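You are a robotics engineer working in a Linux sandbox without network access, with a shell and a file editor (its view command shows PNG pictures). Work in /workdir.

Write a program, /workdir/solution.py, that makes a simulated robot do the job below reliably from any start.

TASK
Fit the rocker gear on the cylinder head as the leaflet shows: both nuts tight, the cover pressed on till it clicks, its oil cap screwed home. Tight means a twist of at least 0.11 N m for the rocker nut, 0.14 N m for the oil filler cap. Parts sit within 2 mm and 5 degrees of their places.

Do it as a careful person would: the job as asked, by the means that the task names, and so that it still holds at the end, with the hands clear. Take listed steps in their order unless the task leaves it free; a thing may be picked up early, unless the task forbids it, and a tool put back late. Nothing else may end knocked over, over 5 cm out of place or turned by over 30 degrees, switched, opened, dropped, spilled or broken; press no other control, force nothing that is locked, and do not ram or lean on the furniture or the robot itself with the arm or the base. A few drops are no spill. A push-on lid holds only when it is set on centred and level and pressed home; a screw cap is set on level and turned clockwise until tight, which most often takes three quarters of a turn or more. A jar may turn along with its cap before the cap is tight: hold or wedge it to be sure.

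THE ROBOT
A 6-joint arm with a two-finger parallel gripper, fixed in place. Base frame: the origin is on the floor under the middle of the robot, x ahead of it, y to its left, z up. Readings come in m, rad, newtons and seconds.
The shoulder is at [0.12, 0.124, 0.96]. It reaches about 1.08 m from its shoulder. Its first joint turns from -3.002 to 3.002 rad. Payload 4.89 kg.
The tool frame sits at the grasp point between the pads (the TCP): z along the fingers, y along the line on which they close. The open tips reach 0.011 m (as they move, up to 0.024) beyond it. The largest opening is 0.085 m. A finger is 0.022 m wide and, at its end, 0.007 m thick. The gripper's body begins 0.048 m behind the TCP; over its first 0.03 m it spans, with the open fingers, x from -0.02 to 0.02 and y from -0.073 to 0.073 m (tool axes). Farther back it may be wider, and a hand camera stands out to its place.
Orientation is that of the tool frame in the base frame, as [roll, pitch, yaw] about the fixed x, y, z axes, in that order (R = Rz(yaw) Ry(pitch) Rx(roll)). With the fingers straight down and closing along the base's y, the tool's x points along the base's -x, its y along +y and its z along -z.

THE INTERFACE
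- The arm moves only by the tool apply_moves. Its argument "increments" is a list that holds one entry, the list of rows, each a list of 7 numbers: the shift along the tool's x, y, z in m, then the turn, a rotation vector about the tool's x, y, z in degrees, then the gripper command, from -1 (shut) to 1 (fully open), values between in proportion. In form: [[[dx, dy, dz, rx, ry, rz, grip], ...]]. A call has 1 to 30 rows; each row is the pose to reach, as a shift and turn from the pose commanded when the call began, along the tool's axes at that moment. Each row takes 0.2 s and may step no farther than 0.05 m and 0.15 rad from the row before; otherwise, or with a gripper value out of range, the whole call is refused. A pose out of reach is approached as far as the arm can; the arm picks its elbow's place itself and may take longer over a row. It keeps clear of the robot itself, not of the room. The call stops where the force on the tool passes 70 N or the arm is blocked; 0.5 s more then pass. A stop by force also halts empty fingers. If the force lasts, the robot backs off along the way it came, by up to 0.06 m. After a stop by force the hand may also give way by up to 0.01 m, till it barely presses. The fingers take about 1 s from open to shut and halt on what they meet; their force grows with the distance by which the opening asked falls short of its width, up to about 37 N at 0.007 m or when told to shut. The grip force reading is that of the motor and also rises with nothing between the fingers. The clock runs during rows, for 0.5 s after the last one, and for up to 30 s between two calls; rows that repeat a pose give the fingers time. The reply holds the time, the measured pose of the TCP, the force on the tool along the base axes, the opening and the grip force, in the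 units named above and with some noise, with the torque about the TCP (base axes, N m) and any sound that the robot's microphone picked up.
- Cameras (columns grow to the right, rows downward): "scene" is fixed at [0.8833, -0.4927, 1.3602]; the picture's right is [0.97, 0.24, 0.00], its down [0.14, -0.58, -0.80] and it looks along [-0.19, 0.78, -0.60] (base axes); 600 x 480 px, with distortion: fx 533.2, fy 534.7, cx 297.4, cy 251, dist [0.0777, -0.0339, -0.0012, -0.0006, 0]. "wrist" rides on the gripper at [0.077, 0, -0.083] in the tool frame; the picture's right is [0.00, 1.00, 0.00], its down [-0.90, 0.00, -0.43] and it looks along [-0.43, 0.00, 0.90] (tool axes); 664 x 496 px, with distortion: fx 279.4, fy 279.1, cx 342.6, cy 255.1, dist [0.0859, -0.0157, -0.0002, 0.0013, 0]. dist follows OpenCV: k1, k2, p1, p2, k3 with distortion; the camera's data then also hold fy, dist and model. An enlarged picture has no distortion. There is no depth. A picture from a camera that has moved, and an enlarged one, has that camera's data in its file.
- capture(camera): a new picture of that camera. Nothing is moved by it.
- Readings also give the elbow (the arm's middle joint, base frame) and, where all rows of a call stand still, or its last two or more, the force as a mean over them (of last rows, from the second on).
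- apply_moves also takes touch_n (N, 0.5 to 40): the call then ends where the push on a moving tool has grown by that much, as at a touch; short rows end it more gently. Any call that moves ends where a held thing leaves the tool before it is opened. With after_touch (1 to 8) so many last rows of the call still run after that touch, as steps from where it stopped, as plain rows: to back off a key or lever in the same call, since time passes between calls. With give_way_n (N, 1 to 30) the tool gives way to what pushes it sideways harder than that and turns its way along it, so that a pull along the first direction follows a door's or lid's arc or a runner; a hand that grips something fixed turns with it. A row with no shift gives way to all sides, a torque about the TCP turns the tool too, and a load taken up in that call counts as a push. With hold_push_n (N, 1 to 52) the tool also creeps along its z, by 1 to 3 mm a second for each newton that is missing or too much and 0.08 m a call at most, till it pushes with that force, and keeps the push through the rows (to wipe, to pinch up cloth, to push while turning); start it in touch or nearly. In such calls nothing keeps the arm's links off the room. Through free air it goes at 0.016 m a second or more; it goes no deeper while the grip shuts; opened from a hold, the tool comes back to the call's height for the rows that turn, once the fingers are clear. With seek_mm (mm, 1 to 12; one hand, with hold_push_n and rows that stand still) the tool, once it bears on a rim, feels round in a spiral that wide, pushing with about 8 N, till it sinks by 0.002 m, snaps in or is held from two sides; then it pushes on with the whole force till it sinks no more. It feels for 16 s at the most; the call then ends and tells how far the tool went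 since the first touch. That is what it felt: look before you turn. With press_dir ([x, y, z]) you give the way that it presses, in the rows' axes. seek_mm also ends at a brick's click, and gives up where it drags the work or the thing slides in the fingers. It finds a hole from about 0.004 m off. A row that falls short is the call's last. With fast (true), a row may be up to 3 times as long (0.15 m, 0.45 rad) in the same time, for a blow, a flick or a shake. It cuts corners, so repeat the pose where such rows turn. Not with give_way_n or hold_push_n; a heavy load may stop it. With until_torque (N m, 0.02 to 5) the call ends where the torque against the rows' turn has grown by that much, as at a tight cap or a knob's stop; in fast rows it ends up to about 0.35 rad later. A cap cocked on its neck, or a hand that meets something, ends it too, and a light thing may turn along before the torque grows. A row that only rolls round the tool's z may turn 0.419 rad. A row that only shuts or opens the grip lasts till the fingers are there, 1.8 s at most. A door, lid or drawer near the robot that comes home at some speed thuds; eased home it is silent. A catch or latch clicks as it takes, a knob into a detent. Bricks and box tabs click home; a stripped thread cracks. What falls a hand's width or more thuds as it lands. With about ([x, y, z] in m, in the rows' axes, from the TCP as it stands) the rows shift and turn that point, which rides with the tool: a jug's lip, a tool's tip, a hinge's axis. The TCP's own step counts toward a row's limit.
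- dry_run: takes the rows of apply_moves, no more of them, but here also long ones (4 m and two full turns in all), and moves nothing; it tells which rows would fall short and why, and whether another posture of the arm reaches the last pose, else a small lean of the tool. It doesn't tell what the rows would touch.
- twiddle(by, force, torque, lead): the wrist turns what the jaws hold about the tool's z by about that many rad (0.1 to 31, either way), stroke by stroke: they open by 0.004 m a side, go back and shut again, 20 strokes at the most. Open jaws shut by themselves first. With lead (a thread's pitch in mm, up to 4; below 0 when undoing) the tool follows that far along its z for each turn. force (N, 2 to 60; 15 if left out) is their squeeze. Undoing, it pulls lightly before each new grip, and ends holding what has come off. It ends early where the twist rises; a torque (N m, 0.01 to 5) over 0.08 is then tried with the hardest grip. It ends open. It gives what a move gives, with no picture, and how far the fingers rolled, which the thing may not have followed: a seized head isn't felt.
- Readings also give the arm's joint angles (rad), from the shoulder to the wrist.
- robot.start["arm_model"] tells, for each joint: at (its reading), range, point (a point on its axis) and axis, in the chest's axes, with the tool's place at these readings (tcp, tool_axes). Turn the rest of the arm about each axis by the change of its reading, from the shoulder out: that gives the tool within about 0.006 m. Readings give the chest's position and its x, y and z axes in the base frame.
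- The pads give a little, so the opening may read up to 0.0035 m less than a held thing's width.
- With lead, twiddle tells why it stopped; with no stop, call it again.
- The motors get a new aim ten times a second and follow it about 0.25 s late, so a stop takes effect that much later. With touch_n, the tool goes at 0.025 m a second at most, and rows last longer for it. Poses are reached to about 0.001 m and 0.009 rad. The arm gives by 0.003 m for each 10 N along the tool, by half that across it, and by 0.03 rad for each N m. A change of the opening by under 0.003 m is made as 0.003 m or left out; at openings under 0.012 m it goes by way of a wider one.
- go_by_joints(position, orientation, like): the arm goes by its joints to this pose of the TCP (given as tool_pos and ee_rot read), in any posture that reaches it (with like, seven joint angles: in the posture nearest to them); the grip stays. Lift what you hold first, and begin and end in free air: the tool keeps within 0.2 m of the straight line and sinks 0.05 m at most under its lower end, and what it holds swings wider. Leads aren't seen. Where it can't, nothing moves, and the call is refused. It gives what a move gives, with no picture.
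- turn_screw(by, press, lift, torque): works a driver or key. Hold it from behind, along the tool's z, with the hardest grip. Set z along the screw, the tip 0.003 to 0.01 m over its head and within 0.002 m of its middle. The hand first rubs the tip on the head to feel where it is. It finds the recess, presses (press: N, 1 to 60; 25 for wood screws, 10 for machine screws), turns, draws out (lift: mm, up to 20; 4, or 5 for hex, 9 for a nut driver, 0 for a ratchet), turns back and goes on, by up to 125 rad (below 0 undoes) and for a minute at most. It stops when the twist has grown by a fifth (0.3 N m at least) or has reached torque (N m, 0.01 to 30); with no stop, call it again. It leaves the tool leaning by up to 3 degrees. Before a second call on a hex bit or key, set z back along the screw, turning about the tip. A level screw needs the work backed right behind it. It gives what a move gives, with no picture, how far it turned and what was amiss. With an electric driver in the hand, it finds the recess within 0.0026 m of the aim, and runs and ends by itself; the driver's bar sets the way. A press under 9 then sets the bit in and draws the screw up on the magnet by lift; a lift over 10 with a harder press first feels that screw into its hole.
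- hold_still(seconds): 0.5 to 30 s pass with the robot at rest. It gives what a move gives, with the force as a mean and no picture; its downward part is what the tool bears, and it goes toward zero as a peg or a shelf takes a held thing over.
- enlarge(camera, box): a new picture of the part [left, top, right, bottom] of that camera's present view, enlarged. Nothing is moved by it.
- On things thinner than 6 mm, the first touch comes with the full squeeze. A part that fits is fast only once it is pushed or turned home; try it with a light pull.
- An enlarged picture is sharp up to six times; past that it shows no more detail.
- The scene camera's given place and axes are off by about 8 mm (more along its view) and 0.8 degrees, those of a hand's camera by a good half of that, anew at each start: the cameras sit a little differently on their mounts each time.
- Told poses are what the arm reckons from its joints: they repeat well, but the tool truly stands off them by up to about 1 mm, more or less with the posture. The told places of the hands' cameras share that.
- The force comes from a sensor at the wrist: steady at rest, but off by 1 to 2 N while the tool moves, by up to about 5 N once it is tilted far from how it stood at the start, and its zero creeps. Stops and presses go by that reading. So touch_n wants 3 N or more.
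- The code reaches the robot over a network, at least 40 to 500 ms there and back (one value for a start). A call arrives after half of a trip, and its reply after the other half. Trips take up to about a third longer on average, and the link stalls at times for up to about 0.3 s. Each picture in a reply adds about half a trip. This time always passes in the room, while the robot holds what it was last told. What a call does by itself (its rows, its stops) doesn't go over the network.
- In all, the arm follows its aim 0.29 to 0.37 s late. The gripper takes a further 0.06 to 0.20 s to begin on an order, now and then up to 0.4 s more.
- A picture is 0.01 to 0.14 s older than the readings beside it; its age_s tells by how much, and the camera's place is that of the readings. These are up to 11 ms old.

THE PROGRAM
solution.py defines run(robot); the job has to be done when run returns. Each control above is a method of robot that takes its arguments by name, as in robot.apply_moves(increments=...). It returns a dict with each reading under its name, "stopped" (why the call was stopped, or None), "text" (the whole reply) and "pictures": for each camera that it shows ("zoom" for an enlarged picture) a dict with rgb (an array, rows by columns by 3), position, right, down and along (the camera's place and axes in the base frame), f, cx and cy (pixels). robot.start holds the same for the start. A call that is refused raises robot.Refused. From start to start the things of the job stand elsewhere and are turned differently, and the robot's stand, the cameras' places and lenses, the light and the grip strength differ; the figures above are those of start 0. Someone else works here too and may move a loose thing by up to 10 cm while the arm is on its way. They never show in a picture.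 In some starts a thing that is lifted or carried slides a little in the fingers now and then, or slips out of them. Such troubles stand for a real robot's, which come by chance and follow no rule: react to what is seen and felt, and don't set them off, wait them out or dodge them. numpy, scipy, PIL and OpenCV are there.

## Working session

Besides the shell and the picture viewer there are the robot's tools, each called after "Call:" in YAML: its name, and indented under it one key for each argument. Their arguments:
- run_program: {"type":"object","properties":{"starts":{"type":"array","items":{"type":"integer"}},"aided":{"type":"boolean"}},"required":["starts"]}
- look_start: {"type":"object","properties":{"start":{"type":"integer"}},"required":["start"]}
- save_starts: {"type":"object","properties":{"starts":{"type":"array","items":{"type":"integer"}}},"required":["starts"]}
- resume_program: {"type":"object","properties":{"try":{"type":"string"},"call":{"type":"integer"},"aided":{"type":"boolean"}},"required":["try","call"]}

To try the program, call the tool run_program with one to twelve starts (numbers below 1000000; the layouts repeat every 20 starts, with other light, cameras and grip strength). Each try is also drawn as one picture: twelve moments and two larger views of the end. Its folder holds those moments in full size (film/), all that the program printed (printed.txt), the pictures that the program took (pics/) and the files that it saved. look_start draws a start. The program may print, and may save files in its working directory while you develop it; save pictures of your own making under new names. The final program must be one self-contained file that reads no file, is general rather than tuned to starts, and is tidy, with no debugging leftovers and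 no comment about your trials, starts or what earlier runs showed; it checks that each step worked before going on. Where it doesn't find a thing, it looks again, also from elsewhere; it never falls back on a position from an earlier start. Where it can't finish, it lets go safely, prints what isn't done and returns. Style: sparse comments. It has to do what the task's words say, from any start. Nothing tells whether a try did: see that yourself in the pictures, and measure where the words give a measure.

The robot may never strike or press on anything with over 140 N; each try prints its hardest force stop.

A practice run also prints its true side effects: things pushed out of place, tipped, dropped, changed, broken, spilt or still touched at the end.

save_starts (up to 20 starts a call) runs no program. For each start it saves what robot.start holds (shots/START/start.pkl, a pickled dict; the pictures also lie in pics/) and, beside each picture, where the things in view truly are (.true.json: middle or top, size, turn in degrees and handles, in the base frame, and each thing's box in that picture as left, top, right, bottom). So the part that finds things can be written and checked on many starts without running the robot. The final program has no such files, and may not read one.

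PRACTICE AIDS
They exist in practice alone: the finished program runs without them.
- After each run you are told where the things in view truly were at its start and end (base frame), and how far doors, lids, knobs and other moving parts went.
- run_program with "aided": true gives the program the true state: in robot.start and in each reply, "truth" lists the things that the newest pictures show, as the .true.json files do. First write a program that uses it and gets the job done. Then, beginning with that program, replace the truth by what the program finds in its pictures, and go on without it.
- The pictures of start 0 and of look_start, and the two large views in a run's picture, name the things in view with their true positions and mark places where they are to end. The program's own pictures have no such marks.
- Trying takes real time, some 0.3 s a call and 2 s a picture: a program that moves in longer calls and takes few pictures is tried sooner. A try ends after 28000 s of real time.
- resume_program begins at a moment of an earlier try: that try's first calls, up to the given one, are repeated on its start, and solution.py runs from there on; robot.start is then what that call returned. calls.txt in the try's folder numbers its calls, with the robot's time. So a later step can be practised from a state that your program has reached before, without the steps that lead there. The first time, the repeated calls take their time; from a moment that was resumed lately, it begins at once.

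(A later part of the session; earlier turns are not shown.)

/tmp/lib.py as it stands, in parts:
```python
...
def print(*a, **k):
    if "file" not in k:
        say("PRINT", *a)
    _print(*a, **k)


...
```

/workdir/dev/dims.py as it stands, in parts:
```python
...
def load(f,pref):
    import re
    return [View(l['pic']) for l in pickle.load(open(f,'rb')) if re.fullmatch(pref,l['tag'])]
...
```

```bash
cd /workdir && sed -n 1010,1470p solution.py
```

```text
        spots = apply(self.board, grid(300, 120, 0, 20))
        solids = self.solids(thing)[2:]
        stands = np.vstack([apply(self.board, s.low) for s in BOARD.solids[2:]]
                           + [apply(T, model.corners) for model, T in solids])
        room = norm(spots[:, None, :2] - stands[:, :2], axis=2).min(1) - thing.model.radius
        cost = (15 * np.maximum(0.1 - room, 0) + norm(spots - thing.middle, axis=1)
                + 4 * np.maximum(np.abs(norm((spots - self.arm.base)[:, :2], axis=1) - 0.66) - 0.1, 0))
        chosen = []
        for k in np.argsort(cost):
            if room[k] > 0.015 and all(norm(spots[k] - spot) > 0.08 for spot in chosen):
                chosen.append(spots[k])
        return chosen[:4]


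# ---------------------------------------------------------------- looking

PATCH = Model(Solid(oblong(360, 380, 90), 0, 1, "t"))
DECK = np.r_[HEAD.solids[1].high * (1.2, 1.2, 1), [(0, 0, 0.125)]]
SURE, LIKELY = 0.62, 0.45


def surround(model, T, margin):
    return (apply(T, model.corners)[:, None] + grid(1, 1, 1, 1) / MM * margin).reshape(-1, 3)


def best_fit(model, found, views, W=FREE, others=()):
    return max((fit(model, T, views, W, others, (3, 2, 1.4, 1, 0.7, 0.5, 0.4)) for _, T in found),
               key=lambda f: f.quality)


def pivoted(T, point, by):
    return pose(point, turn(by)) @ pose(-point) @ T


def levelled(model, found, views, others):
    """The fit with the part flat on a face, if it is nearly so and the pictures allow it."""
    normals = model.solids[0].normals @ found.T[:3, :3].T
    below = normals[normals[:, 2].argmin()]
    if angle(below, -UP) > rad(7):
        return found
    level = pivoted(found.T, apply(found.T, model.middle), turn_of(swing(below, -UP)))
    level = fit(model, level, views, spread(2, (0.03, 0.03, 3)), others, (1, 0.7, 0.5, 0.4))
    return level if level.quality > found.quality - 0.05 else found


def swayed(model, T, degrees):
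    return [pivoted(T, apply(T, model.middle), by) for by in grid(1, 1, 1, 1) / MM * rad(degrees)]


def narrowed(model, found, views, shifts, grain, others, keep):
    """The best of the found poses, after trying each turned a little every way."""
    found = [search(model, swayed(model, T, 6), views, shifts, grain, others, 1)[0] for _, T in found]
    return sorted(found, key=lambda f: -f[0])[:keep]


def tumbled(kind, middle):
    return [pose(middle - R @ kind.model.middle, R) for R in kind.tumbles()]


class Lookout(Bench):
    def viewpoint(self, model, T, distance, earlier, others, slope=0.45):
        """A tool pose from which the model is well seen, and from another side than before."""
        arm, solids = self.arm, self.solids() + [(model, T)]
        middle = apply(T, model.middle)
        outward = unit((middle - arm.base) * (1, 1, 0))
        roll_now = arm.posture(arm.aim).roll
        options = []
        for lean in rad((0, 20, 35)):
            for roll in rad(np.arange(-150, 151, 30)):
                R = arm.rolled(middle, outward * np.sin(lean) - UP * np.cos(lean), roll)[:3, :3]
                for slant in rad((10, 25, 38)):
                    ray = R @ (-np.sin(slant), 0, np.cos(slant))
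                    apart = min([angle(ray, middle - view.eye) for view in earlier], default=1.0)
                    for farther in (0, 0.04, 0.09):
                        tool = pose(middle - (distance + farther) * ray - R @ CAMERA[:3, 3], R)
                        cost = (arm.strain(tool) + 0.15 * abs(roll - roll_now) + 4 * max(0.75 - apart, 0)
                                + 10 * farther + abs(angle(ray, -UP) - slope))
                        options.append((float(cost), tool))
        best, least = None, np.inf
        for cost, tool in sorted(options, key=lambda o: o[0]):
            if cost >= least:
                break
            if min(self.room(tool, opening, solids) for opening in (0, WIDEST)) > 0.018:
                eye = (tool @ CAMERA)[:3, 3]
                points, ways = model.edge_points(apply(inv(T), eye), model.length.sum() / 120)
                end_on = np.abs(ways @ T[:3, :3].T @ unit(middle - eye)) > 0.93
                cost += 4 * (end_on | hidden(apply(T, points), eye, others + [(hand_model(round(arm.opening / MM)), tool)])).mean()
                if cost < least:
                    best, least = tool, cost
        if best is None:
            raise Trouble("there is nowhere to look from")
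        return best

    def look(self, thing, earlier=(), margin=0.012):
        self.travel(self.viewpoint(thing.model, thing.T, 0.22, earlier, self.solids(thing)))
        return self.arm.picture(surround(thing.model, thing.T, margin))

    def view_from(self, tool, points):
        self.travel(tool)
        if self.arm.grip < 1:
            self.arm.jaws(WIDEST)
        return self.arm.picture(points)

    def overview(self, place, earlier=()):
        x, y, _ = apply(inv(self.board), place)
        T = self.board @ flat(np.clip(x, -0.36, 0.36), np.clip(y, -0.12, 0.08), 0)
        return self.view_from(self.viewpoint(PATCH, T, 0.4, earlier, [], 0), apply(T, PATCH.corners))

    def calibrate(self):
        """Finds the head, and the hand camera's true place, from views all round the head."""
        arm, views, seen = self.arm, [], []
        outward = unit((self.head[:3, 3] - arm.base) * (1, 1, 0))
        for roll, lean, heading in ((0, 0, 0), (-75, 25, -90), (-150, 25, 0), (-75, 25, 90),
                                    (0, 20, 0), (75, 25, -90), (150, 0, 0), (75, 25, 90)):
            along = turn(UP * rad(heading)) @ outward * np.sin(rad(lean)) - UP * np.cos(rad(lean))
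            middle = apply(self.head, np.array([0, 0, 0.07]))
            R = arm.rolled(middle, along, rad(roll))[:3, :3]
            ray = R @ CAMERA[:3, 2]
            tool = arm.within_reach(pose(middle - (0.22 if views else 0.27) * ray - R @ CAMERA[:3, 3], R))
            if self.room(tool, arm.opening, self.solids()) < 0.015:
                continue
            self.travel(tool)
            view = arm.picture(apply(self.head, DECK) if views else surround(HEAD, self.head, 0.03))
            turns = (0,) if views else (-3, 0, 3, 177, 180, 183)
            found = search(HEAD, [self.head @ flat(0, 0, 0, rad(a)) for a in turns], [view],
                           grid(18, 18, 24, (1.5, 1.5, 6)), 2.0)
            found = best_fit(HEAD, found, [view], spread(20, (1, 1, 5)))
            if found.quality > 0.4:
                self.head = found.T
                views.append(view)
                seen.append(apply(inv(view.told) @ found.T, HEAD.corners[::20]))
        if len(views) < 4:
            return False

        def misfit(x):
            mount, head = nudged(np.eye(4), x[:6]), nudged(self.head, x[6:])
            return np.r_[np.ravel([apply(v.told @ mount, s) - apply(head, HEAD.corners[::20])
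                                   for v, s in zip(views, seen)]), 0.5 * x[:6]]

        x = least_squares(misfit, np.zeros(12), loss="soft_l1", f_scale=0.001).x
        fits = [fit_mount(T, views, nudged(np.eye(4), x[:6])) for T in spun(nudged(self.head, x[6:]), 2)]
        quality, arm.mount, self.head = max(fits, key=lambda f: f[0])
        return quality > 0.5

    def restings(self, kind, place, rest):
        """The poses in which a part may lie about there, on the board, the table or over the edge."""
        x, y, _ = apply(inv(self.board), place)
        beyond = np.abs((x, y)) - BOARD.solids[0].most[:2]
        reach = kind.model.radius + 0.012
        levels = [(np.eye(3), z) for z, possible in ((0, beyond.max() < 0.012), (-BOARD_THICKNESS * MM, beyond.max() > -0.008))
                  if possible]
        for k in (0, 1):
            if abs(beyond[k]) < reach and beyond[1 - k] < reach:
                outward = self.board[:3, k] * np.sign((x, y)[k])
                steepest = min(np.arcsin(min(BOARD_THICKNESS * MM / (0.8 * kind.model.radius), 1)), rad(40))
                levels += [(turn(np.cross(UP, outward) * a), -BOARD_THICKNESS * MM)
                           for a in np.linspace(0, steepest, int(steepest / rad(11)) + 2)[1:]]
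        turns = kind.turns if abs(rest[2, 2]) > 0.99 else 1
        yaws = np.arange(0, 360 / turns, 7.5 if kind.model.radius > 0.035 else 12) if turns else [0]
        return [stood(kind.model, tip @ turn((0, 0, rad(yaw))) @ rest, np.r_[place[:2], self.board[2, 3] + z])
                for tip, z in levels for yaw in yaws]

    def credit(self, thing, found, views):
        """How far a fit is to be trusted: enough of it must show, on all sides, and it must rest on
        something without lying inside it."""
        model, solids = thing.model, self.solids(thing)
        room = distances(apply(found.T, model.skin()), solids)
        sunk = max(np.sqrt(np.mean(np.maximum(-d - 0.001, 0) ** 2)) for d in (room, distances(apply(found.T, model.flesh()), solids)))
        afloat = max(room.min() - 0.003, 0)
        shown = np.mean([len(v.outline(model, found.T, solids[1:])[0]) / len(model.edge_points(apply(inv(found.T), v.eye))[0])
                         for v in views])
        return np.sqrt(found.quality * found.weakest) - 300 * sunk - 30 * afloat - 2 * max(0.35 - shown, 0)

    def best_of(self, thing, found, views):
        """The most trusted fit that comes of the found poses, and its credit."""
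        model, others = thing.model, self.solids(thing)[1:]
        reaches = [r for r in (3, 2) if r * MM < 0.12 * model.radius] + [1.4, 1, 0.7, 0.5, 0.4]
        fits = [levelled(model, fit(model, T, views, spread(5, 10), others, reaches), views, others) for _, T in found]
        return max(((self.credit(thing, f, views), f.T) for f in fits), key=lambda f: f[0])

    def locate(self, thing, guesses=(), needed=SURE):
        """Measures a part's pose from two sides, in doubt from three. Returns whether it is about
        where it was taken to be; right there, less credit will do."""
        kind, model, others = thing.kind, thing.model, self.solids(thing)[1:]
        views = [self.look(thing, margin=0.018)]
        views.append(self.look(thing, views, 0.018))
        found = search(model, [thing.T, *guesses], views, grid(12, 12, 12, (1, 1, 1.5)), 1.0, others, 2)
        for rest in thing.rests:
            found += search(model, self.restings(kind, thing.middle, rest), views, grid(12, 12, 1, 1), 1.0, others, 2)
        credit, T = self.best_of(thing, [(0, thing.T)] + found, views)
        if credit < SURE:
            views.append(self.look(thing, views, 0.022))
            poses = tumbled(kind, thing.middle) if model.radius < 0.03 else swayed(model, thing.T, 14) + swayed(model, T, 14)
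            found = search(model, poses + list(guesses), views, grid(14, 14, 24, 2), 1.8, others, 8) + found
            found = narrowed(model, found, views, grid(3, 3, 3, 1), 1.0, others, 6)
            credit, T = self.best_of(thing, [(0, T)] + found, views)
        as_known = not thing.lost and norm(apply(T, model.middle) - thing.middle) < 0.01
        doubles = self.doubles(thing, T)
        if credit < (LIKELY if as_known else needed) or any(other.step or thing.lost for other in doubles):
            return False
        for other in doubles:
            other.lost = True
        T = max((T @ twin for twin in kind.twins), key=lambda P: P[2, 2])
        if not kind.turns and 0.1 < tilt_of(T) < 3:
            T = T @ flat(0, 0, 0, np.arctan2(-T[2, 0], T[2, 1]))
        sunk = -clearance(apply(T, model.skin()), [(ROOM, self.board), (SLAB, self.board)])
        thing.T, thing.lost = moved(T, UP * max(sunk, 0)), False
        return True


# ---------------------------------------------------------------- finding

CELL = 0.002
TABLE_EDGE = -0.201


def tints(rgb, blur=0.8, black=8):
    """Redness, yellowness and brightness, as logarithms."""
    r, g, b = np.moveaxis(np.log(cv2.GaussianBlur(rgb.astype(np.float32), (0, 0), blur) + black), -1, 0)
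    return np.stack([r - g, g - b, (r + g) / 2], -1)


def top_view(view, image, frame, half, step):
    """The image as it lies on a level plane, where that shows, and the plane's points."""
    x, y = np.meshgrid(*(np.arange(-h, h + step / 2, step) for h in half))
    points = apply(frame, np.stack([x, y, 0 * x], -1))
    pixels = view.project(points)
    shown = view.within(pixels) & ((points - view.eye) @ view.T[:3, 2] > 0.05)
    return cv2.remap(image, pixels.astype(np.float32), None, cv2.INTER_LINEAR), shown, points


def find_board(view, base):
    """The board's pose, from the oblong of its size that holds the most wood, and how well it fits."""
    tint = tints(view.rgb)
    red, yellow, light = np.moveaxis(tint - np.median(tint, (0, 1)), -1, 0)
    wood = ((yellow > 0.11) & (yellow < 0.45) & (np.abs(red - 0.5 * yellow) < 0.1) & (light > -0.6)).astype(np.uint8)
    pixel = np.unravel_index(cv2.distanceTransform(cv2.medianBlur(wood, 15), cv2.DIST_L2, 3).argmax(), wood.shape)[::-1]
    size, found = BOARD.solids[0].most[:2] * 2 / 0.008, []
    for z in np.arange(0.5, min(1.0, view.eye[2] - 0.15), 0.02):
        centre = view.on_level([pixel], z)[0]
        votes, shown, _ = top_view(view, 2 * wood.astype(np.float32) - 1, flat(*centre), (0.8, 0.8), 0.008)
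        best = -np.inf, None
        for yaw in range(0, 180, 3):
            turned = cv2.warpAffine(votes * shown, cv2.getRotationMatrix2D((100, 100), yaw, 1), votes.shape)
            inner, middle, outer = (cv2.boxFilter(turned, -1, tuple(int(s) // 2 * 2 + 1 for s in size + grow),
                                                  normalize=False, borderType=0) for grow in (-8, 0, 8))
            score = 2 * middle - outer - 0.8 * inner
            row, column = np.unravel_index(score.argmax(), score.shape)
            if score.max() > best[0]:
                best = score.max(), flat(*centre, rad(yaw)) @ flat((column - 100) * 0.008, (row - 100) * 0.008, 0)
        found.append(best)
    poses = [T for _, T in sorted(found, key=lambda f: -f[0])[:4]]
    poses = [max(spun(T, 2), key=lambda P: P[:3, 1] @ (P[:3, 3] - base)) for T in poses]
    return max((fit(BOARD, T, [view], spread(20, (1, 1, 3)), reaches=(12, 9, 6, 4, 3, 3)) for T in poses),
               key=lambda f: f.quality, default=Fit(None, 0, 0, 0))


def ramp(x, low, high):
    return np.clip((x - low) / (high - low), 0, 1)


def likeness(tint, colour, beyond):
    """How much each cell looks like a part of that colour, from its tint beside the wood's and from
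    how far beyond the board's edge it lies."""
    red, yellow, _ = np.moveaxis(tint, -1, 0)
    if colour == "red":
        return ramp(red - yellow, 0.3, 0.7)
    if colour == "yellow":
        return ramp(yellow - red, 0.15, 0.4)
    if colour == "brown":
        return ramp(red, 0.08, 0.2) * ramp(yellow, 0.05, 0.2)
    if colour == "no wood":
        return ramp(-yellow, 0.08, 0.2) * (beyond < -0.02)
    weight = (beyond > 0.006).astype(np.float32)
    for _ in range(2):
        table = cv2.blur(tint * weight[..., None], (35, 35)) / (cv2.blur(weight, (35, 35))[..., None] + 1e-6)
        weight *= np.exp(-(norm(tint - table, axis=-1) / 0.2) ** 2)
    contrast = np.fmin(np.where(beyond < 0.005, norm(tint * (3, 3, 0.6), axis=-1), 1),
                       np.where(beyond > -0.005, norm((tint - table) * (3, 3, 1.1), axis=-1), 1))
    return ramp(contrast, 0.2, 0.7) * ramp(yellow, 0.2, 0.05) * ramp(red - yellow, 0.45, 0.3)


def bulk(model):
    return min(model.radius, 1.5 * np.ptp(model.corners, axis=0).min())


def grain_for(model):
    return np.clip(model.radius / MM / 25, 1.0, 2.5)


def peaks(like, points, model):
    spot, ground = (cv2.GaussianBlur(like, (0, 0), share * bulk(model) / CELL) for share in (0.45, 1.2))
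    like, places = spot - ground, []
    while len(places) < 6 and like.max() > 0.08:
        places.append(points[np.unravel_index(like.argmax(), like.shape)])
        like[norm(points - places[-1], axis=-1) < 0.9 * model.radius + 0.006] = 0
    return places


def filled(like, points, eye, model, T):
    """How much more of the colour lies within the model's outline than round it."""
    near = norm(np.cross(points - eye, unit(apply(T, model.middle) - eye)), axis=-1) < 2 * model.radius
    inside = np.zeros(like.shape, np.uint8)
    inside[near] = hidden(points[near] + 0.06 * (points[near] - eye), eye, [(model, T)])
    ring = cv2.dilate(inside, np.ones((11, 11))) - cv2.dilate(inside, np.ones((3, 3)))
    return (like * inside).sum() / (inside.sum() + 1) - (like * ring).sum() / (ring.sum() + 1)


def changes(view, before, level):
    """For each pixel, how surely the view differs from an earlier one from the same place."""
    pixels = np.stack(np.meshgrid(*map(np.arange, view.size)), -1)
    there = before.project(view.on_level(pixels, level)).reshape(pixels.shape).astype(np.float32)
    now, then = tints(view.rgb, 1.2, 60), cv2.remap(tints(before.rgb, 1.2, 60), there, None, cv2.INTER_LINEAR)
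    then += np.median(now - then, (0, 1))
    off = np.maximum(now - cv2.dilate(then, np.ones((3, 3))), cv2.erode(then, np.ones((3, 3))) - now).clip(0)
    new = ramp(norm(off * (2, 2, 1), axis=-1), 0.03, 0.09).astype(np.float32) * before.within(there)
    return cv2.morphologyEx(new, cv2.MORPH_OPEN, np.ones((3, 3)))


def first_hit(eye, point, solids):
    way = np.linspace(eye, point + 0.1 * (point - eye), 200)
    return way[np.argmax(distances(way, solids) < 0.001)]


class Finder(Lookout):
    def on_bench(self, view, image):
        return top_view(view, image, self.board @ mm(0, -18, 7), (0.48, 0.2), CELL)

    def colour_map(self, view, colour, known):
        """Where on the bench a view shows the colour with no known thing to explain it."""
        tint, shown, points = self.on_bench(view, tints(view.rgb))
        eye, spots = apply(inv(self.board), view.eye), apply(inv(self.board), points)
        on_board, on_table = (eye + (spots - eye) * (eye[2] - z) / (eye[2] - spots[0, 0, 2]) for z in (0, -BOARD_THICKNESS * MM))
        shown &= on_table[..., 1] > TABLE_EDGE
        beyond = np.where(shown, (np.abs(on_board) - BOARD.solids[0].most)[..., :2].max(-1), np.nan)
        wood = np.median(tint[beyond < -0.02], 0) if (beyond < -0.02).any() else 0
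        like = (likeness(tint - wood, colour, beyond) * shown).astype(np.float32)
        explained = np.zeros(like.shape, np.uint8)
        seen = points[like > 0]
        explained[like > 0] = (hidden(seen, view.eye, known[:1] + view.hand)
                               | hidden(seen + 0.08 * (seen - view.eye), view.eye, known[1:]))
        return like * (1 - cv2.dilate(explained, np.ones((5, 5)))), points

    def candidates(self, thing, view, like, points, anyhow=False):
        """Scored sets of poses, one for each peak of like; anyhow: not only flat on the bench."""
        kind, model, known = thing.kind, thing.model, self.solids(thing)
        reach, grain = (model.radius - 0.6 * bulk(model)) / MM + 5, grain_for(model)
        for place in peaks(like, points, model):
            place = first_hit(view.eye, place, known) + unit(view.eye - place) * 0.007 if anyhow else place
            poses = [T for rest in thing.rests for T in self.restings(kind, place, rest)]
            poses = search(model, poses, [view], grid(reach, reach, 0, grain), grain, known[1:], 12)
            poses = [(score, T) for score, T in poses if clearance(apply(T, model.skin()), known[1:]) > -0.004][:3]
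            if anyhow:
                loose = search(model, tumbled(kind, place + UP * 0.15 * model.radius), [view],
                               grid(reach, reach, 0, 1.6 * grain), 1.6 * grain, (), 6)
                poses += narrowed(model, loose, [view], grid(4, 4, 12, (grain, grain, 6)), grain, (), 3)
            fits = [best_fit(model, [found], [view], spread((5, 5, 1), 5), known[1:]) for found in poses]
            fits = [f for f in fits if not self.doubles(thing, f.T)]
            scores = [0.6 * f.quality + 0.4 * f.weakest + filled(like, points, view.eye, model, f.T) for f in fits]
            if max(scores, default=0) > 0.5:
                yield max(scores), [fits[k].T for k in np.argsort(scores)[::-1]]

    def by_colour(self, thing, view):
        return list(self.candidates(thing, view, *self.colour_map(view, thing.kind.colour, self.solids(thing)[1:])))

    def by_change(self, thing, view, before, had):
        """Candidates from what is new in a view; in the one before it the thing was at had."""
        new = changes(view, before, self.board[2, 3] + 0.03)
        outline = cv2.convexHull(view.project(apply(had, thing.model.corners)).astype(np.int32))
        there = cv2.fillConvexPoly(np.zeros(new.shape, np.uint8), outline, 1)
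        if new[there > 0].sum() < 0.1 * there.sum():
            yield 2.0, [had]
        new *= 1 - cv2.dilate(there, np.ones((5, 5)))
        view = view.only(new)
        edges = ramp(norm(np.dstack(view.slope(0.8)), axis=-1), 0.1, 0.3).astype(np.float32)
        like, shown, points = self.on_bench(view, cv2.dilate(new * edges, np.ones((5, 5))))
        like[like > 0] *= ~hidden(points[like > 0], view.eye, view.hand)
        yield from self.candidates(thing, view, like * shown, points, True)

    def by_guess(self, thing, views):
        model, others, grain = thing.model, self.solids(thing)[1:], grain_for(thing.model)
        found = []
        for guess in thing.guesses:
            poses = search(model, swayed(model, guess, 12), views, grid(12, 12, 6, (grain, grain, 6)), grain, others, 2)
            credit, T = self.best_of(thing, [(0, guess)] + poses, views)
            if credit > 0.3:
                found.append((2.5 * credit, [T]))
        return found

    def find_bench(self):
        arm = self.arm
        start = moved(arm.aim, UP * 0.08)
        for swing_by in (0.4, -0.4, 0.8, -0.8, 0):
            for camera in (arm.scene, arm.picture):
                found = find_board(camera(), arm.base)
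                if found.quality > 0.5:
                    self.board = flat(*found.T[:3, 3], yaw_of(found.T))
                    return
            arm.go(moved(arm.aim, UP * (start[2, 3] - arm.aim[2, 3])), pose(arm.base, turn(UP * swing_by)) @ pose(-arm.base) @ start)
        raise Stuck("the work board isn't to be seen")

    def fit_board(self, views, reach, rise):
        found = search(BOARD, [self.board @ flat(0, 0, 0, rad(a)) for a in (-2, -1, 0, 1, 2)], views,
                       grid(reach, reach, rise, (3, 3, 7)), 4, self.solids()[2:], 3)
        self.board = max((fit(BOARD, T, views, spread((10, 10, rise / 5 + 0.1), (0.02, 0.02, 2)), self.solids()[2:],
                              (6, 4, 3, 2, 2)) for _, T in found), key=lambda f: f.quality).T

    def find_head(self, views):
        found = []
        for view in views:
            for place in peaks(*self.colour_map(view, "no wood", []), HEAD)[:2]:
                poses = spun(flat(*place[:2], self.board[2, 3]), 48)
                poses = [T for _, T in search(HEAD, poses, [view], grid(80, 80, 0, 4), 4, keep=3)]
                found += search(HEAD, [T @ flat(0, 0, 0, rad(a)) for T in poses for a in (-3, 0, 3)], views,
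                                grid(16, 16, 16, (2, 2, 8)), 3, keep=1)
        score, head = max(found, key=lambda f: f[0], default=(0, None))
        self.head = head if score > 0.2 else None

    def tiles(self):
        return [apply(self.board, (x, -0.02, 0)) for x in (-0.28, 0, 0.28)]

    def survey(self):
        self.find_bench()
        views = []
        for _ in range(3):
            views = [self.overview(place, views[k:k + 1]) for k, place in enumerate(self.tiles())]
            self.fit_board(views, 54, 49)
            self.find_head(views)
            if self.head is not None and self.calibrate():
                break
        else:
            raise Stuck("the cylinder head can't be made out")
        for view in views:
            view.correct(self.arm.mount)
        self.board[2, 3] = self.head[2, 3]
        self.fit_board(views, 27, 0)
        shifts = grid(6, 6, 0, 0.5)
        evidence = sum(view.slide(kind.model, self.board @ T, shifts, MM, [])[0] for view in views for kind, T in ON_STANDS)
        self.board = moved(self.board, shifts[evidence.argmax()])
        self.things = [Thing(kind, self.board @ T) for kind, T in ON_STANDS]
        for kind in LOOSE:
            thing = Thing(kind, self.board)
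            score, poses = max((f for view in views for f in self.by_colour(thing, view)),
                               key=lambda f: f[0], default=(0, [thing.T]))
            thing.T, thing.lost = poses[0], score < 0.9
            self.things.append(thing)

    def sightings(self, thing):
        """Candidates for a lost thing, look after look: first in pictures taken again from where the
        earlier ones were, then by its colour all over the bench, then that from other sides."""
        near, seen = thing.middle, {}
        views = [self.view_from(before.tool, before.framed) for before, _ in self.references]
        found = self.by_guess(thing, views)
        for view, (before, had) in zip(views, self.references):
            found += self.by_change(thing, view, before, had[thing]) if thing.model.radius < 0.05 else self.by_colour(thing, view)
        yield found
        places = [near] + sorted(self.tiles(), key=lambda place: norm(place - near))
        for k in 2 * list(range(len(places))):
            if k in seen:
                thing.rests = thing.kind.rests
            seen[k] = [self.overview(places[k], seen.get(k, ()))]
```

```bash
cd /workdir && sed -n 1470,1923p solution.py
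```

```text
            seen[k] = [self.overview(places[k], seen.get(k, ()))]
            yield self.by_colour(thing, seen[k][0])

    def seek(self, thing):
        last, tried = thing.T, []
        thing.lost = True
        for found in self.sightings(thing):
            count = len(tried)
            for score, (thing.T, *guesses) in sorted(found, key=lambda f: -f[0]):
                if len(tried) < count + 3 and sum(norm(thing.middle - place) < 0.015 for place in tried) < 1 + (score > 1):
                    tried.append(thing.middle)
                    if self.locate(thing, guesses, LIKELY if score > 0.9 else SURE):
                        return True
        thing.T = last
        return False

    def glance(self, view, thing, reach):
        """The thing's pose in the view, within about reach (mm) of its place; None if it is plainly not there."""
        others = self.solids(thing)[1:]
        (_, T), = search(thing.model, [thing.T], [view], grid(reach, reach, 0, 0.7), 1.0, others)
        found = fit(thing.model, T, [view], spread(1.5, 3), others, (1.4, 1, 0.7))
        return thing.T if found.points < 20 else found.T if found.quality > 0.35 else None

    def remembered(self, place):
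        """An overview; the first two of a step are kept, to tell later what has changed."""
        view = self.overview(place)
        if len(self.references) < 2:
            self.references.append((view, {t: t.T for t in self.things}))
        return view

    def look_round(self, thing):
        view = self.remembered(thing.middle)
        for other in self.things:
            near = not (other is thing or other.step or other.lost) and norm(other.middle - thing.middle) < 0.2
            if near and self.glance(view, other, 3) is None and not self.locate(other):
                self.seek(other)

    def find(self, thing):
        """Measures a thing's pose, and makes sure of what lies round it."""
        if not thing.lost:
            self.look_round(thing)
        if thing.lost or not self.locate(thing):
            if not self.seek(thing):
                raise Stuck("the %s isn't to be found" % thing.kind.name)
            self.look_round(thing)


# ---------------------------------------------------------------- handling

def nearest_seat(kind, seat, T):
    """The seat, turned about its axis as near to T as the part's shape allows."""
    yaw = yaw_of(inv(seat) @ T)
    if kind.turns and not kind.pitch:
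        yaw -= wrap(yaw, 2 * np.pi / kind.turns)
    return seat @ flat(0, 0, 0, yaw)


class Handler(Finder):
    def approach(self, tool, opening):
        self.arm.jaws(opening)
        self.travel(self.arm.within_reach(tool))

    def pick(self, thing, plan):
        arm, width, name = self.arm, plan.grasp.width, thing.kind.name
        rise = way_up(plan.pick)
        self.tried.append(plan.pick)
        self.approach(moved(plan.pick, rise * 0.04), width + 2 * plan.spare)
        if self.glance(arm.picture(surround(thing.model, thing.T, 0.008)), thing, 2) is None:
            raise Trouble("the %s has moved" % name)
        if arm.close_in(plan.pick, np.zeros(3), rise, (3, 0), touch_n=5) and norm(gap(arm.tool, plan.pick)[:3]) > 0.002:
            raise Trouble("the fingers met something on the way to the " + name)
        if self.room(moved(plan.pick, -rise * 0.003), arm.opening, self.solids()[:3]) < 0:
            arm.shift(-rise * 0.002, step=0.001, touch_n=3)  # a low grasp: down to what the part lies on
        arm.jaws(width - 0.008)
        if not max(width - 0.0045, 0.0007) < arm.opening < width + 0.003:
            arm.jaws(width + 2 * plan.spare)
            raise Trouble("the fingers missed the " + name)
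        self.held, self.width, arm.holding = thing, width, True
        off = (inv(arm.tool) @ plan.pick)[:3, 3]
        self.in_hand = moved(inv(plan.grasp.tool), off * (1, 0, 1))
        arm.go(arm.within_reach(moved(arm.aim, UP * 0.04)), step=0.01)

    def let_go(self):
        self.held.T = self.arm.tool @ self.in_hand
        self.held, self.arm.holding = None, False
        self.arm.jaws(max(self.width + 0.008, 0.013))

    def back_off(self):
        arm = self.arm
        arm.go(arm.within_reach(moved(arm.aim, way_up(arm.aim) * 0.045)), step=0.01)

    def sight(self, target=None):
        """Measures how the part sits in the fingers and, with the target in the picture, the head."""
        arm, model = self.arm, self.held.model
        points = surround(model, arm.tool @ self.in_hand, 0.008)
        view = arm.picture(points if target is None else np.r_[points, surround(model, target, 0.006)])
        T, axes = view.tool @ self.in_hand, view.tool[:3, :3]
        found = fit(model, T, [view], spread((0.6, 0.3, 0.3), (0.5, 0.5, 1), axes), reaches=(1.4, 1, 0.7, 0.5, 0.4))
        pads = apply(view.tool, (0, 0, tip_of(self.width) - 0.004))
        slid = search(model, [pivoted(T, pads, axes[:, 1] * rad(a)) for a in range(-24, 25, 4)], [view],
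                      grid(8, 0, 12, 0.7, axes), 0.7)
        slid = best_fit(model, slid, [view], spread((3, 0.3, 3), (0.5, 6, 1), axes))
        if slid.quality > found.quality + 0.08:
            ray, shift = unit(apply(T, model.middle) - view.eye), apply(slid.T, model.middle) - apply(T, model.middle)
            seen = 2 * norm(np.cross(shift, ray))  # along the line of sight one picture tells little
            found = slid._replace(T=moved(slid.T, ray * (np.clip(shift @ ray, -seen, seen) - shift @ ray)))
        self.in_hand = inv(view.tool) @ found.T
        if target is not None:
            self.head = fit(HEAD, self.head, [view], spread((0.4, 0.4, 0.15), 0.05),
                            self.solids()[3:] + [(model, found.T)], (1, 0.7, 0.5, 0.4)).T

    def set_down(self, goal):
        arm = self.arm
        self.carry(arm.within_reach(moved(goal @ inv(self.in_hand), UP * 0.045)))
        self.sight()
        tool = goal @ inv(self.in_hand)
        if not arm.go(arm.within_reach(moved(tool, UP * 0.036)), moved(tool, UP * 0.005), step=0.005, touch_n=4):
            arm.go(moved(tool, -UP * 0.004), step=0.001, touch_n=3)
        self.let_go()
        self.back_off()

    def on_stand(self, thing):
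        """The poses of a part that needs its stand on that stand, if it is free."""
        if thing.stand is None or clearance(apply(thing.stand, thing.model.skin()), self.solids(thing)[2:]) < 0.002:
            return []
        return spun(thing.stand, thing.kind.turns or 24)

    def put_aside(self):
        """Sets the held part down on its stand or on a free place, the way up that it is."""
        arm, thing = self.arm, self.held
        thing.T = arm.tool @ self.in_hand
        goals = [T for T in self.on_stand(thing) if tilt_of(thing.T) < 0.3 and np.isfinite(arm.strain(T @ inv(self.in_hand)))]
        goals = goals or [stood(thing.model, turn(UP * yaw) @ thing.T[:3, :3], spot)
                          for spot in self.free_spots(thing) for yaw in rad(np.arange(0, 360, 30))]
        self.set_down(min(goals, key=lambda T: arm.strain(T @ inv(self.in_hand))))

    def stopovers(self, thing):
        """Sets of poses for a part that can't go straight to its seat: upright if that can be,
        else with its top to the robot, from where the next grip can stand it up."""
        kind = thing.kind
        yield self.on_stand(thing)
        for rest in kind.rests:
            turned = [turn(UP * yaw) @ rest @ T[:3, :3] for yaw in rad(np.arange(0, 360, 30))
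                      for T in spun(np.eye(4), 1 if rest[2, 2] > 0.99 else kind.turns or 12)]
            for height in (0, 0.004, 0.008):
                for spot in self.free_spots(thing):
                    inward = unit((self.arm.base - spot) * (1, 1, 0))
                    yield [stood(kind.model, R, spot + UP * height) for R in turned
                           if abs(R[2, 2]) > 0.5 or R[:, 2] @ inward > 0.6]

    def set_over(self, thing):
        for goals in filter(None, self.stopovers(thing)):
            plan = self.plan(thing, goals, 0.045)
            if plan:
                self.pick(thing, plan)
                thing.rests = thing.kind.rests if tilt_of(thing.T) > 1 else thing.rests
                self.set_down(plan.goal)
                return True
        return False

    def rearrange(self, thing):
        """Moves the part to where it can be gripped as it must, or else a loose part out of the way."""
        if self.set_over(thing):
            return
        gaps = {t: norm(t.middle - thing.middle) - t.model.radius for t in self.things
                if not (t is thing or t.step or t.lost) and t.stand is None}
        for other in sorted((t for t in gaps if gaps[t] < 0.06), key=gaps.get):
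            self.find(other)
            if self.set_over(other):
                return
        raise Trouble("there is no way to grip the " + thing.kind.name)

    def fetch(self, thing, step):
        """Brings a part to over its seat."""
        arm, kind = self.arm, thing.kind
        for _ in range(5):
            goals = spun(moved(self.head @ step.seat, UP * step.release), 24 if kind.pitch else kind.turns or 24)
            plan = self.plan(thing, goals, step.entry + 0.02, kind.pitch > 0)
            if plan:
                break
            self.rearrange(thing)
            self.find(thing)
        else:
            raise Trouble("the %s can't be stood upright" % kind.name)
        self.pick(thing, plan)
        goal = plan.goal
        if kind.pitch:
            goal = min(goals, key=lambda T: abs(arm.posture(T @ plan.grasp.tool).roll + 2.3))
        rise = max(self.head[2, 3] + 0.14 - goal[2, 3], step.entry + 0.02)
        self.carry(moved(goal, UP * rise) @ inv(self.in_hand))
        self.sight()


# ---------------------------------------------------------------- the job

class Job(Handler):
    def seat_for(self, step, height):
        return moved(nearest_seat(step.kind, self.head @ step.seat, self.arm.tool @ self.in_hand), UP * height)

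    def tool_for(self, step, height):
        return self.seat_for(step, height) @ inv(self.in_hand)

    def height(self, step):
        return (self.arm.tool @ self.in_hand)[2, 3] - (self.head @ step.seat)[2, 3]

    def lower(self, step, height, force, pace=0.002):
        return self.arm.go(moved(self.arm.aim, UP * (height - self.height(step))), step=pace, touch_n=force)

    def insert(self, step):
        """Enters the held part; where it meets the rim of its hole, tries a little to the side."""
        arm = self.arm
        for aside in ((0, 0), (0, 0), (0.9, 0), (-0.9, 0), (0, 0.9), (0, -0.9), (1.8, 0), (-1.8, 0)):
            arm.go(moved(arm.aim, UP * max(step.entry + 0.006 - self.height(step), 0)),
                   self.tool_for(step, step.entry + 0.008), step=0.005, touch_n=6)
            self.sight(self.seat_for(step, step.entry))
            free = arm.force
            arm.close_in(self.tool_for(step, step.entry + 0.001) @ mm(*aside, 0), self.in_hand[:3, 3], UP, touch_n=4)
            self.lower(step, step.entry - 0.005, 4, 0.001)
            if self.catch_thread(step, free) if step.kind.pitch else self.height(step) < step.entry - 0.003:
                return free
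        raise Trouble("the %s doesn't go in" % step.kind.name)

    def slide_home(self, step, free):
        arm = self.arm
        for _ in range(4):
            self.lower(step, step.release - 0.003, 8)
            if self.height(step) < step.release + 0.002:
                break
            arm.shift((arm.force - free).clip(-6, 6) * (1, 1, 0) * 0.15 * MM + UP * 0.001)

    def catch_thread(self, step, free):
        """Gives the part its first half turn. Returns whether it then holds against a light pull."""
        arm = self.arm
        start, axis = arm.aim, (arm.tool @ self.in_hand)[:3, 3]
        arm.follow([moved(pivoted(start, axis, -UP * a), -UP * (1 + step.kind.pitch * a / (2 * np.pi)) * MM)
                    for a in np.arange(0, 3.2, 0.14)])
        rest = moved(arm.tool, -UP * 0.0002)
        for pull in (0.002, 0.0035):
            arm.go(moved(rest, UP * pull), step=0.001, rest=3)
            if arm.force[2] - free[2] < -2:
                arm.go(rest)
                return True
        arm.go(moved(start, UP * 0.008) @ inv(start) @ arm.aim, moved(start, UP * 0.008))
        return False

    def tighten(self, thing, step):
        """Screws the part down, with the hand square on its axis, till it is tight."""
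        arm, kind, seat = self.arm, step.kind, self.head @ step.seat
        part = flat(*seat[:2, 3], thing.T[2, 3], yaw_of(thing.T))
        grasp = min((g for g in kind.grasps if g.square and not g.cost),
                    key=lambda g: norm(gap(arm.tool, part @ g.tool)[3:]))
        if norm(gap(arm.tool, part @ grasp.tool)[:3]) > 0.01:
            self.approach(moved(part @ grasp.tool, UP * 0.04), grasp.width + 0.008)
        arm.go(part @ grasp.tool, step=0.005, touch_n=5)
        for _ in range(6):
            turns = (thing.T[2, 3] - seat[2, 3] + 0.003) / MM / kind.pitch
            if turns < 0.2:
                break
            reply = arm.call("twiddle", by=float(min(2 * np.pi * turns, 31)), force=20, torque=kind.torque, lead=kind.pitch)
            thing.T = arm.tool @ inv(grasp.tool)
            if "rose to the torque" in reply["text"]:
                return
        raise Trouble("the %s doesn't come tight" % kind.name)

    def press(self, free):
        """Pushes the held part down till it clicks."""
        arm = self.arm
        for _ in range(16):
            clicked = "snap" in arm.heard or "click" in arm.heard
            if arm.force[2] - free[2] > (30 if clicked else 52):
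                break
            arm.shift(-UP * 0.002)
        arm.go(moved(arm.tool, UP * 0.0003))
        if "snap" not in arm.heard and "click" not in arm.heard:
            raise Trouble("the %s doesn't click" % self.held.kind.name)

    def hang_gasket(self, step):
        """Lowers the gasket over the rim, its far side first, till the inner finger meets the rim."""
        arm = self.arm
        arm.go(self.tool_for(step, 0.06), step=0.01, touch_n=6)
        self.sight(self.seat_for(step, step.entry))
        tool = self.tool_for(step, step.entry)
        far = unit(((tool @ self.in_hand)[:3, 3] - tool[:3, 3]) * (1, 1, 0))
        tips = apply(tool, (0, 0, tip_of(self.width)))
        depth = self.head[2, 3] + RIM_TOP * MM - tips[2]
        tool = moved(pivoted(tool, tips + UP * depth, np.cross(UP, far) * rad(6)), UP * depth)
        if arm.go(moved(tool, UP * 0.012), step=0.01, touch_n=6):
            raise Trouble("the gasket met something")
        arm.close_in(moved(tool, UP * 0.005), self.in_hand[:3, 3], UP, touch_n=4)
        arm.go(moved(tool, -UP * 0.003), step=0.001, touch_n=3)

    def nudge_gasket(self, thing):
        """Where the gasket hangs on the rim, pushes it in from the side on which it overhangs the deck;
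        a corner that has dipped past the deck's edge is lifted on the leaning fingers."""
        arm, solids, half = self.arm, self.solids(thing), HEAD.solids[1].most[:2]
        ring = apply(inv(self.head) @ thing.T, GASKET.skin())
        outward = max(np.r_[np.eye(2), -np.eye(2)], key=lambda n: (ring[:, :2] @ n).max() - half @ np.abs(n))
        over = np.maximum(ring[:, :2] @ outward - half @ np.abs(outward), 1e-9) / MM
        spot = np.average(ring[:, :2], 0, over ** 3) * (1 - np.abs(outward)) + outward * half
        spot, outward = apply(self.head, np.r_[spot, 0]), self.head[:3, :2] @ outward
        low, wide = ring[:, 2].min() / MM, over.max() + 5
        ways = [(0, [(wide, 94), (wide, 54), (-1.5, 54)])]
        if wide > 12 and low < 61:
            ways = [(lean, [(wide, 94), (wide, low - 10), (1.5, low - 10), (1.5, 68), (-5, 68)]) for lean in (40, 25)] + ways
        for lean, way in ways:
            R = turn(np.cross(outward, -UP) * rad(lean)) @ np.c_[outward, np.cross(-UP, outward), -UP]
            edge = pose(spot + R @ (0.011, 0, -tip_of(0)), R)
            tools = [moved(min(spun(edge, 2), key=arm.strain), (outward * d + UP * z) * MM) for d, z in way]
            if np.isfinite(arm.strain(np.array(tools))).all() and self.room(tools[1], 0, solids) > 0.001:
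                self.approach(tools[0], 0)
                for tool in tools[1:]:
                    if arm.go(tool, step=0.002, touch_n=7):
                        break
                return arm.shift(outward * 0.006, step=0.005)
        raise Trouble("the gasket's edge can't be reached")

    def place(self, step):
        self.arm.heard = ""
        if step.kind is CORK_GASKET:
            self.hang_gasket(step)
        elif step.kind is ROCKER_COVER:
            self.press(self.insert(step))
        elif step.kind.pitch:
            self.insert(step)
        else:
            self.slide_home(step, self.insert(step))
        self.let_go()

    def within(self, T, step, slack=1, height=0):
        """Whether a pose is on the step's seat, or up to height over it."""
        off = gap(nearest_seat(step.kind, self.head @ step.seat, T), T) / slack
        return norm(off[:2]) < 0.0017 and -0.0025 < off[2] < max(height, 0.0015) and norm(off[3:]) < rad(4)

    def seated(self, thing, step, slack=1):
        """Whether the part is seen in its place. Its pose is left as it was seen."""
        kind, others = thing.kind, self.solids(thing)[2:]
        seat = thing.T = nearest_seat(kind, self.head @ step.seat, thing.T)
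        poses = spun(seat, 72)[:12] if kind is ROCKER_NUT else [seat]
        views = [self.arm.picture(surround(thing.model, seat, 0.012))]
        for needed in (0.6, 0.55, 0.5):
            found = search(thing.model, poses, views, grid(0, 0, 10, 0.7) + UP * 0.008, 0.8, others, 2)
            found = best_fit(thing.model, found, views, spread((0.7, 0.7, 4), 3), others)
            if found.quality > needed and self.within(found.T, step, slack):
                thing.T = found.T
                return True
            if len(views) < 3:
                views.append(self.look(thing, views))
        thing.T = found.T
        return False

    def fallen(self, thing, T):
        while clearance(apply(moved(T, -UP * 0.003), thing.model.skin()), self.solids(thing)) > -0.0015:
            T = moved(T, -UP * 0.002)
        return T

    def recover(self):
        """Gets the hand clear and empty after a trouble. A part that slipped out did so a little way back."""
        arm, thing = self.arm, self.held
        if thing and not arm.holding:
            taken = thing.T
            self.let_go()
            back = gap(thing.T, taken) * (1, 1, 0, 1, 1, 1)
            rows = max(norm(back[:2]) / CARRY_STEP, norm(back[3:]) / 0.13, 1)
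            thing.guesses = [self.fallen(thing, nudged(thing.T, back * min(k / rows, 1))) for k in (0, 1, 2)] + [taken]
            thing.T, thing.rests, thing.lost = thing.guesses[1], thing.kind.rests, True
        self.back_off()
        if self.held:
            self.put_aside()

    def attempt(self, thing, step):
        """Does what is left to do of a step. Returns whether it is done."""
        kind = step.kind
        for other in self.things:
            if other.lost and other.guesses and other is not thing:
                self.find(other)
        self.find(thing)
        if not (kind.pitch or kind is ROCKER_COVER) and self.within(thing.T, step):
            return True
        off = gap(nearest_seat(kind, self.head @ step.seat, thing.T), thing.T)
        hung = kind is CORK_GASKET and norm(off[:2]) < 0.02 and off[2] < 0.028 and norm(off[3:]) < rad(33)
        thing.nudges = (thing.nudges + 1) % 4 if hung else 0
        if thing.nudges:
            self.nudge_gasket(thing)
        elif not (kind.pitch and self.within(thing.T, step, height=step.entry - 0.001)):
            self.fetch(thing, step)
            self.place(step)
        if kind.pitch:
            self.tighten(thing, step)
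        self.back_off()
        return self.seated(thing, step)

    def disturbed(self, thing):
        """Looks the head over. Returns whether a fitted part that nothing holds yet has left its place."""
        view = self.remembered(self.head[:3, 3])
        fitted = {t.kind for t in self.things if t.step}
        if thing.middle[2] > self.head[2, 3] + 0.055 or ROCKER_COVER in fitted:
            return False
        for other in self.things:
            if other.step and (other.kind is CORK_GASKET or ROCKER_NUT not in fitted):
                T = self.glance(view, other, 1)
                if (T is None or not self.within(T, other.step, 2)) and not self.seated(other, other.step, 2):
                    print("the %s has left its place" % other.kind.name)
                    other.step = None
                    return True
        return False

    def left(self):
        return [step for step in STEPS if not any(thing.step is step for thing in self.things)]

    def do(self, step):
        thing = min((t for t in self.things if t.kind is step.kind and not t.step),
                    key=lambda t: t.lost + norm(t.middle - self.head[:3, 3]))
        self.references, self.tried, shaken = [], [], False
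        for _ in range(12):
            try:
                if shaken:
                    self.recover()
                shaken = False
                if self.disturbed(thing):
                    return
                if self.attempt(thing, step):
                    thing.step = step
                    return
            except (Trouble, self.arm.robot.Refused) as trouble:
                print("%s; trying again" % trouble)
                shaken = True
        raise Stuck("the %s can't be brought to its place" % step.kind.name)

    def work(self):
        self.survey()
        for _ in range(len(STEPS) + 6):
            self.do(self.left()[0])
            if not self.left():
                return
        raise Stuck("parts keep leaving their places")

    def retire(self):
        arm = self.arm
        if self.held:
            self.recover()
        if self.head is not None:
            arm.go(arm.within_reach(moved(arm.aim, UP * max(self.head[2, 3] + 0.3 - arm.aim[2, 3], 0))))


def run(robot):
    job = Job(robot)
    try:
        job.work()
    except Exception as trouble:
        print("Stopped: %s. Not fitted: %s." % (trouble, ", ".join(step.kind.name for step in job.left())))
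    try:
        job.retire()
    except (Trouble, robot.Refused) as trouble:
        print("The hand couldn't be cleared: %s." % trouble)
```

```bash
cd /workdir && cat runs/034_start137/pics/583_zoom.json; echo; head -5 runs/034_start137/calls.txt; for s in $(seq 128 139); do d=runs/034_start$s; echo "$s pics $(ls $d/pics/*.png | wc -l) calls $(grep -cE 'enlarge|capture' $d/calls.txt) twiddles: $(grep twiddle $d/calls.txt | awk '{printf "%s ", $1}') end $(tail -1 $d/calls.txt)"; cmp $d/solution.py solution.py; done; ls runs/034_start137/pics | head -12
```

```text
{"position": [0.7228, -0.2464, 1.0244], "right": [0.4883, 0.8726, 0.0083], "down": [0.7829, -0.4423, 0.4376], "along": [0.3855, -0.2072, -0.8992], "f": 891.3, "cx": 349.6, "cy": 200.6, "age_s": 0.094}
1 0.2 s capture
2 5.0 s apply_moves
3 5.4 s enlarge
4 8.8 s apply_moves
5 9.2 s enlarge
128 pics 159 calls 157 twiddles: 263 264 265 473 474 475 581  end 584 1680.3 s apply_moves
129 pics 110 calls 108 twiddles: 257 258 259 292 293 294 395  end 398 1140.3 s apply_moves
130 pics 141 calls 139 twiddles: 303 304 305 401 402 403 508  end 511 1491.1 s apply_moves
131 pics 118 calls 116 twiddles: 273 274 275 309 310 311 412  end 415 1239.1 s apply_moves
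132 pics 126 calls 124 twiddles: 256 257 258 318 319 320 441  end 444 1272.0 s apply_moves
133 pics 122 calls 120 twiddles: 257 258 259 319 320 321 434  end 437 1213.2 s apply_moves
134 pics 110 calls 108 twiddles: 256 257 258 291 292 293 394  end 397 1153.3 s apply_moves
135 pics 119 calls 117 twiddles: 287 288 289 322 323 324 428  end 431 1397.0 s apply_moves
136 pics 127 calls 125 twiddles: 300 301 302 336 337 338 467  end 470 1229.6 s apply_moves
137 pics 147 calls 145 twiddles: 267 268 269 395 396 397 522  end 525 1606.3 s apply_moves
138 pics 124 calls 122 twiddles: 305 306 307 340 341 342 443  end 446 1331.7 s apply_moves
139 pics 110 calls 108 twiddles: 257 258 259 292 293 294 396  end 399 1111.1 s apply_moves
000_scene.json
000_scene.png
000_wrist.json
000_wrist.png
001_scene.json
001_scene.png
003_zoom.json
003_zoom.png
006_zoom.json
006_zoom.png
009_zoom.json
009_zoom.png
```

```bash
cd /workdir && cat > /tmp/precover.py <<'E'
import glob, cv2, numpy as np, os
rows=[]
for s in range(128,140):
    d=f'runs/034_start{s}'
    calls=[l.split() for l in open(d+'/calls.txt')]
    pics=sorted(glob.glob(d+'/pics/*.png'))[2:]
    pc=[int(c[0]) for c in calls if c[-1] in('enlarge','capture')]
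    tw=[int(c[0]) for c in calls if c[-1]=='twiddle']
    after=[p for p,c in zip(pics,pc) if tw[-2]<c<tw[-1]]
    ims=[cv2.resize(cv2.imread(p),(166,124)) for p in after]
    while len(ims)%10: ims.append(np.zeros_like(ims[0]))
    for k,im in enumerate(ims): cv2.putText(im,str(k),(2,12),0,0.45,(0,255,255),1)
    cv2.imwrite(f'/tmp/pre_{s}.png',np.vstack([np.hstack(ims[i:i+10]) for i in range(0,len(ims),10)]))
    print(s,len(after))
E
python3 /tmp/precover.py
```

```text
128 25
129 24
130 24
131 24
132 29
133 25
134 24
135 24
136 32
137 31
138 24
139 24
```

View /tmp/pre_129.png

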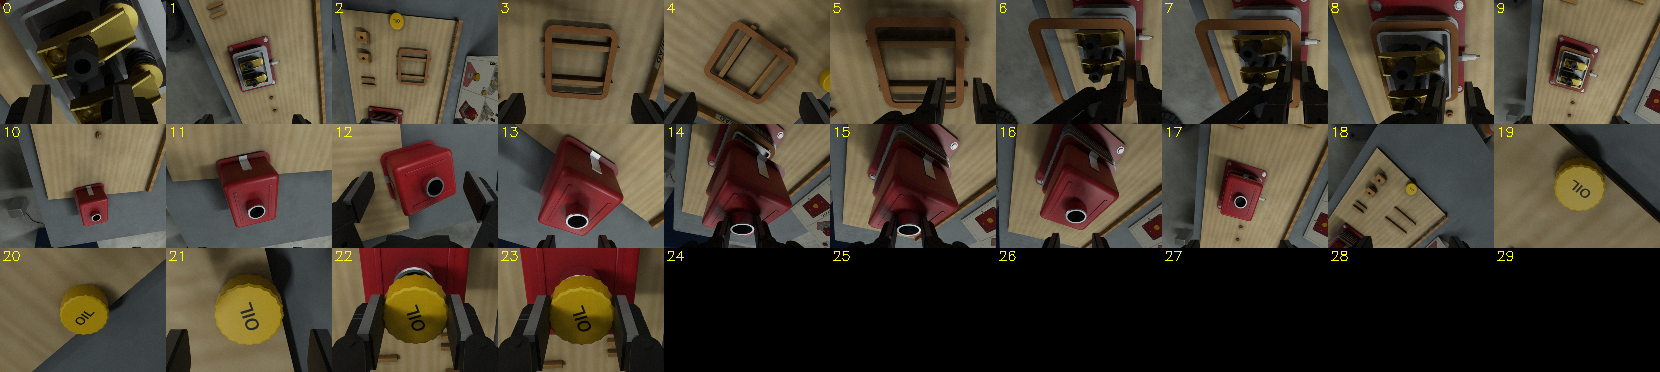

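```bash
cd /workdir && cat > /tmp/precover2.py <<'E'
import glob, cv2, numpy as np, json
out=[]
for s in range(128,140):
    d=f'runs/034_start{s}'
    calls=[l.split() for l in open(d+'/calls.txt')]
    pics=sorted(glob.glob(d+'/pics/*.png'))[2:]
    pc=[int(c[0]) for c in calls if c[-1] in('enlarge','capture')]
    tw=[int(c[0]) for c in calls if c[-1]=='twiddle']
    J=lambda p: json.load(open(p[:-3]+'json'))
    j=J(pics[-1]); im=cv2.imread(pics[-1]); h,w=im.shape[:2]
    ray=np.array(j['along'])+np.array(j['right'])*(w/2-j['cx'])/j['f']+np.array(j['down'])*(h/2-j['cy'])/j['f']
    P=np.array(j['position']); C=P+ray*(0.879-P[2])/ray[2]; C[2]=0.815
    best=None
    for p,c in zip(pics,pc):
        if not tw[-2]<c<tw[-1]: continue
        j=J(p); q=C-np.array(j['position']); z=q@j['along']
        if z<0.27: continue
        u,v=j['cx']+j['f']*(q@j['right'])/z, j['cy']+j['f']*(q@j['down'])/z
        if abs(u-332)>150 or abs(v-248)>150: continue
        im=cv2.imread(p); r=int(0.085*j['f']/z)
        crop=cv2.getRectSubPix(im,(2*r,2*r),(u,v))
        mid=crop[r//2:3*r//2,r//2:3*r//2].astype(float)
        red=((mid[...,2]>1.8*mid[...,1]+10)).mean()
        if red<0.25: best=(p,crop)
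    im=cv2.resize(best[1],(330,330),interpolation=cv2.INTER_CUBIC)
    im=np.clip((im/255.)**0.7*255,0,255).astype(np.uint8)
    cv2.putText(im,str(s),(4,20),0,0.7,(0,255,255),2); out.append(im)
cv2.imwrite('/tmp/pre_all.png',np.vstack([np.hstack(out[i:i+4]) for i in (0,4,8)]))
E
python3 /tmp/precover2.py
```

```text
(no output)
```

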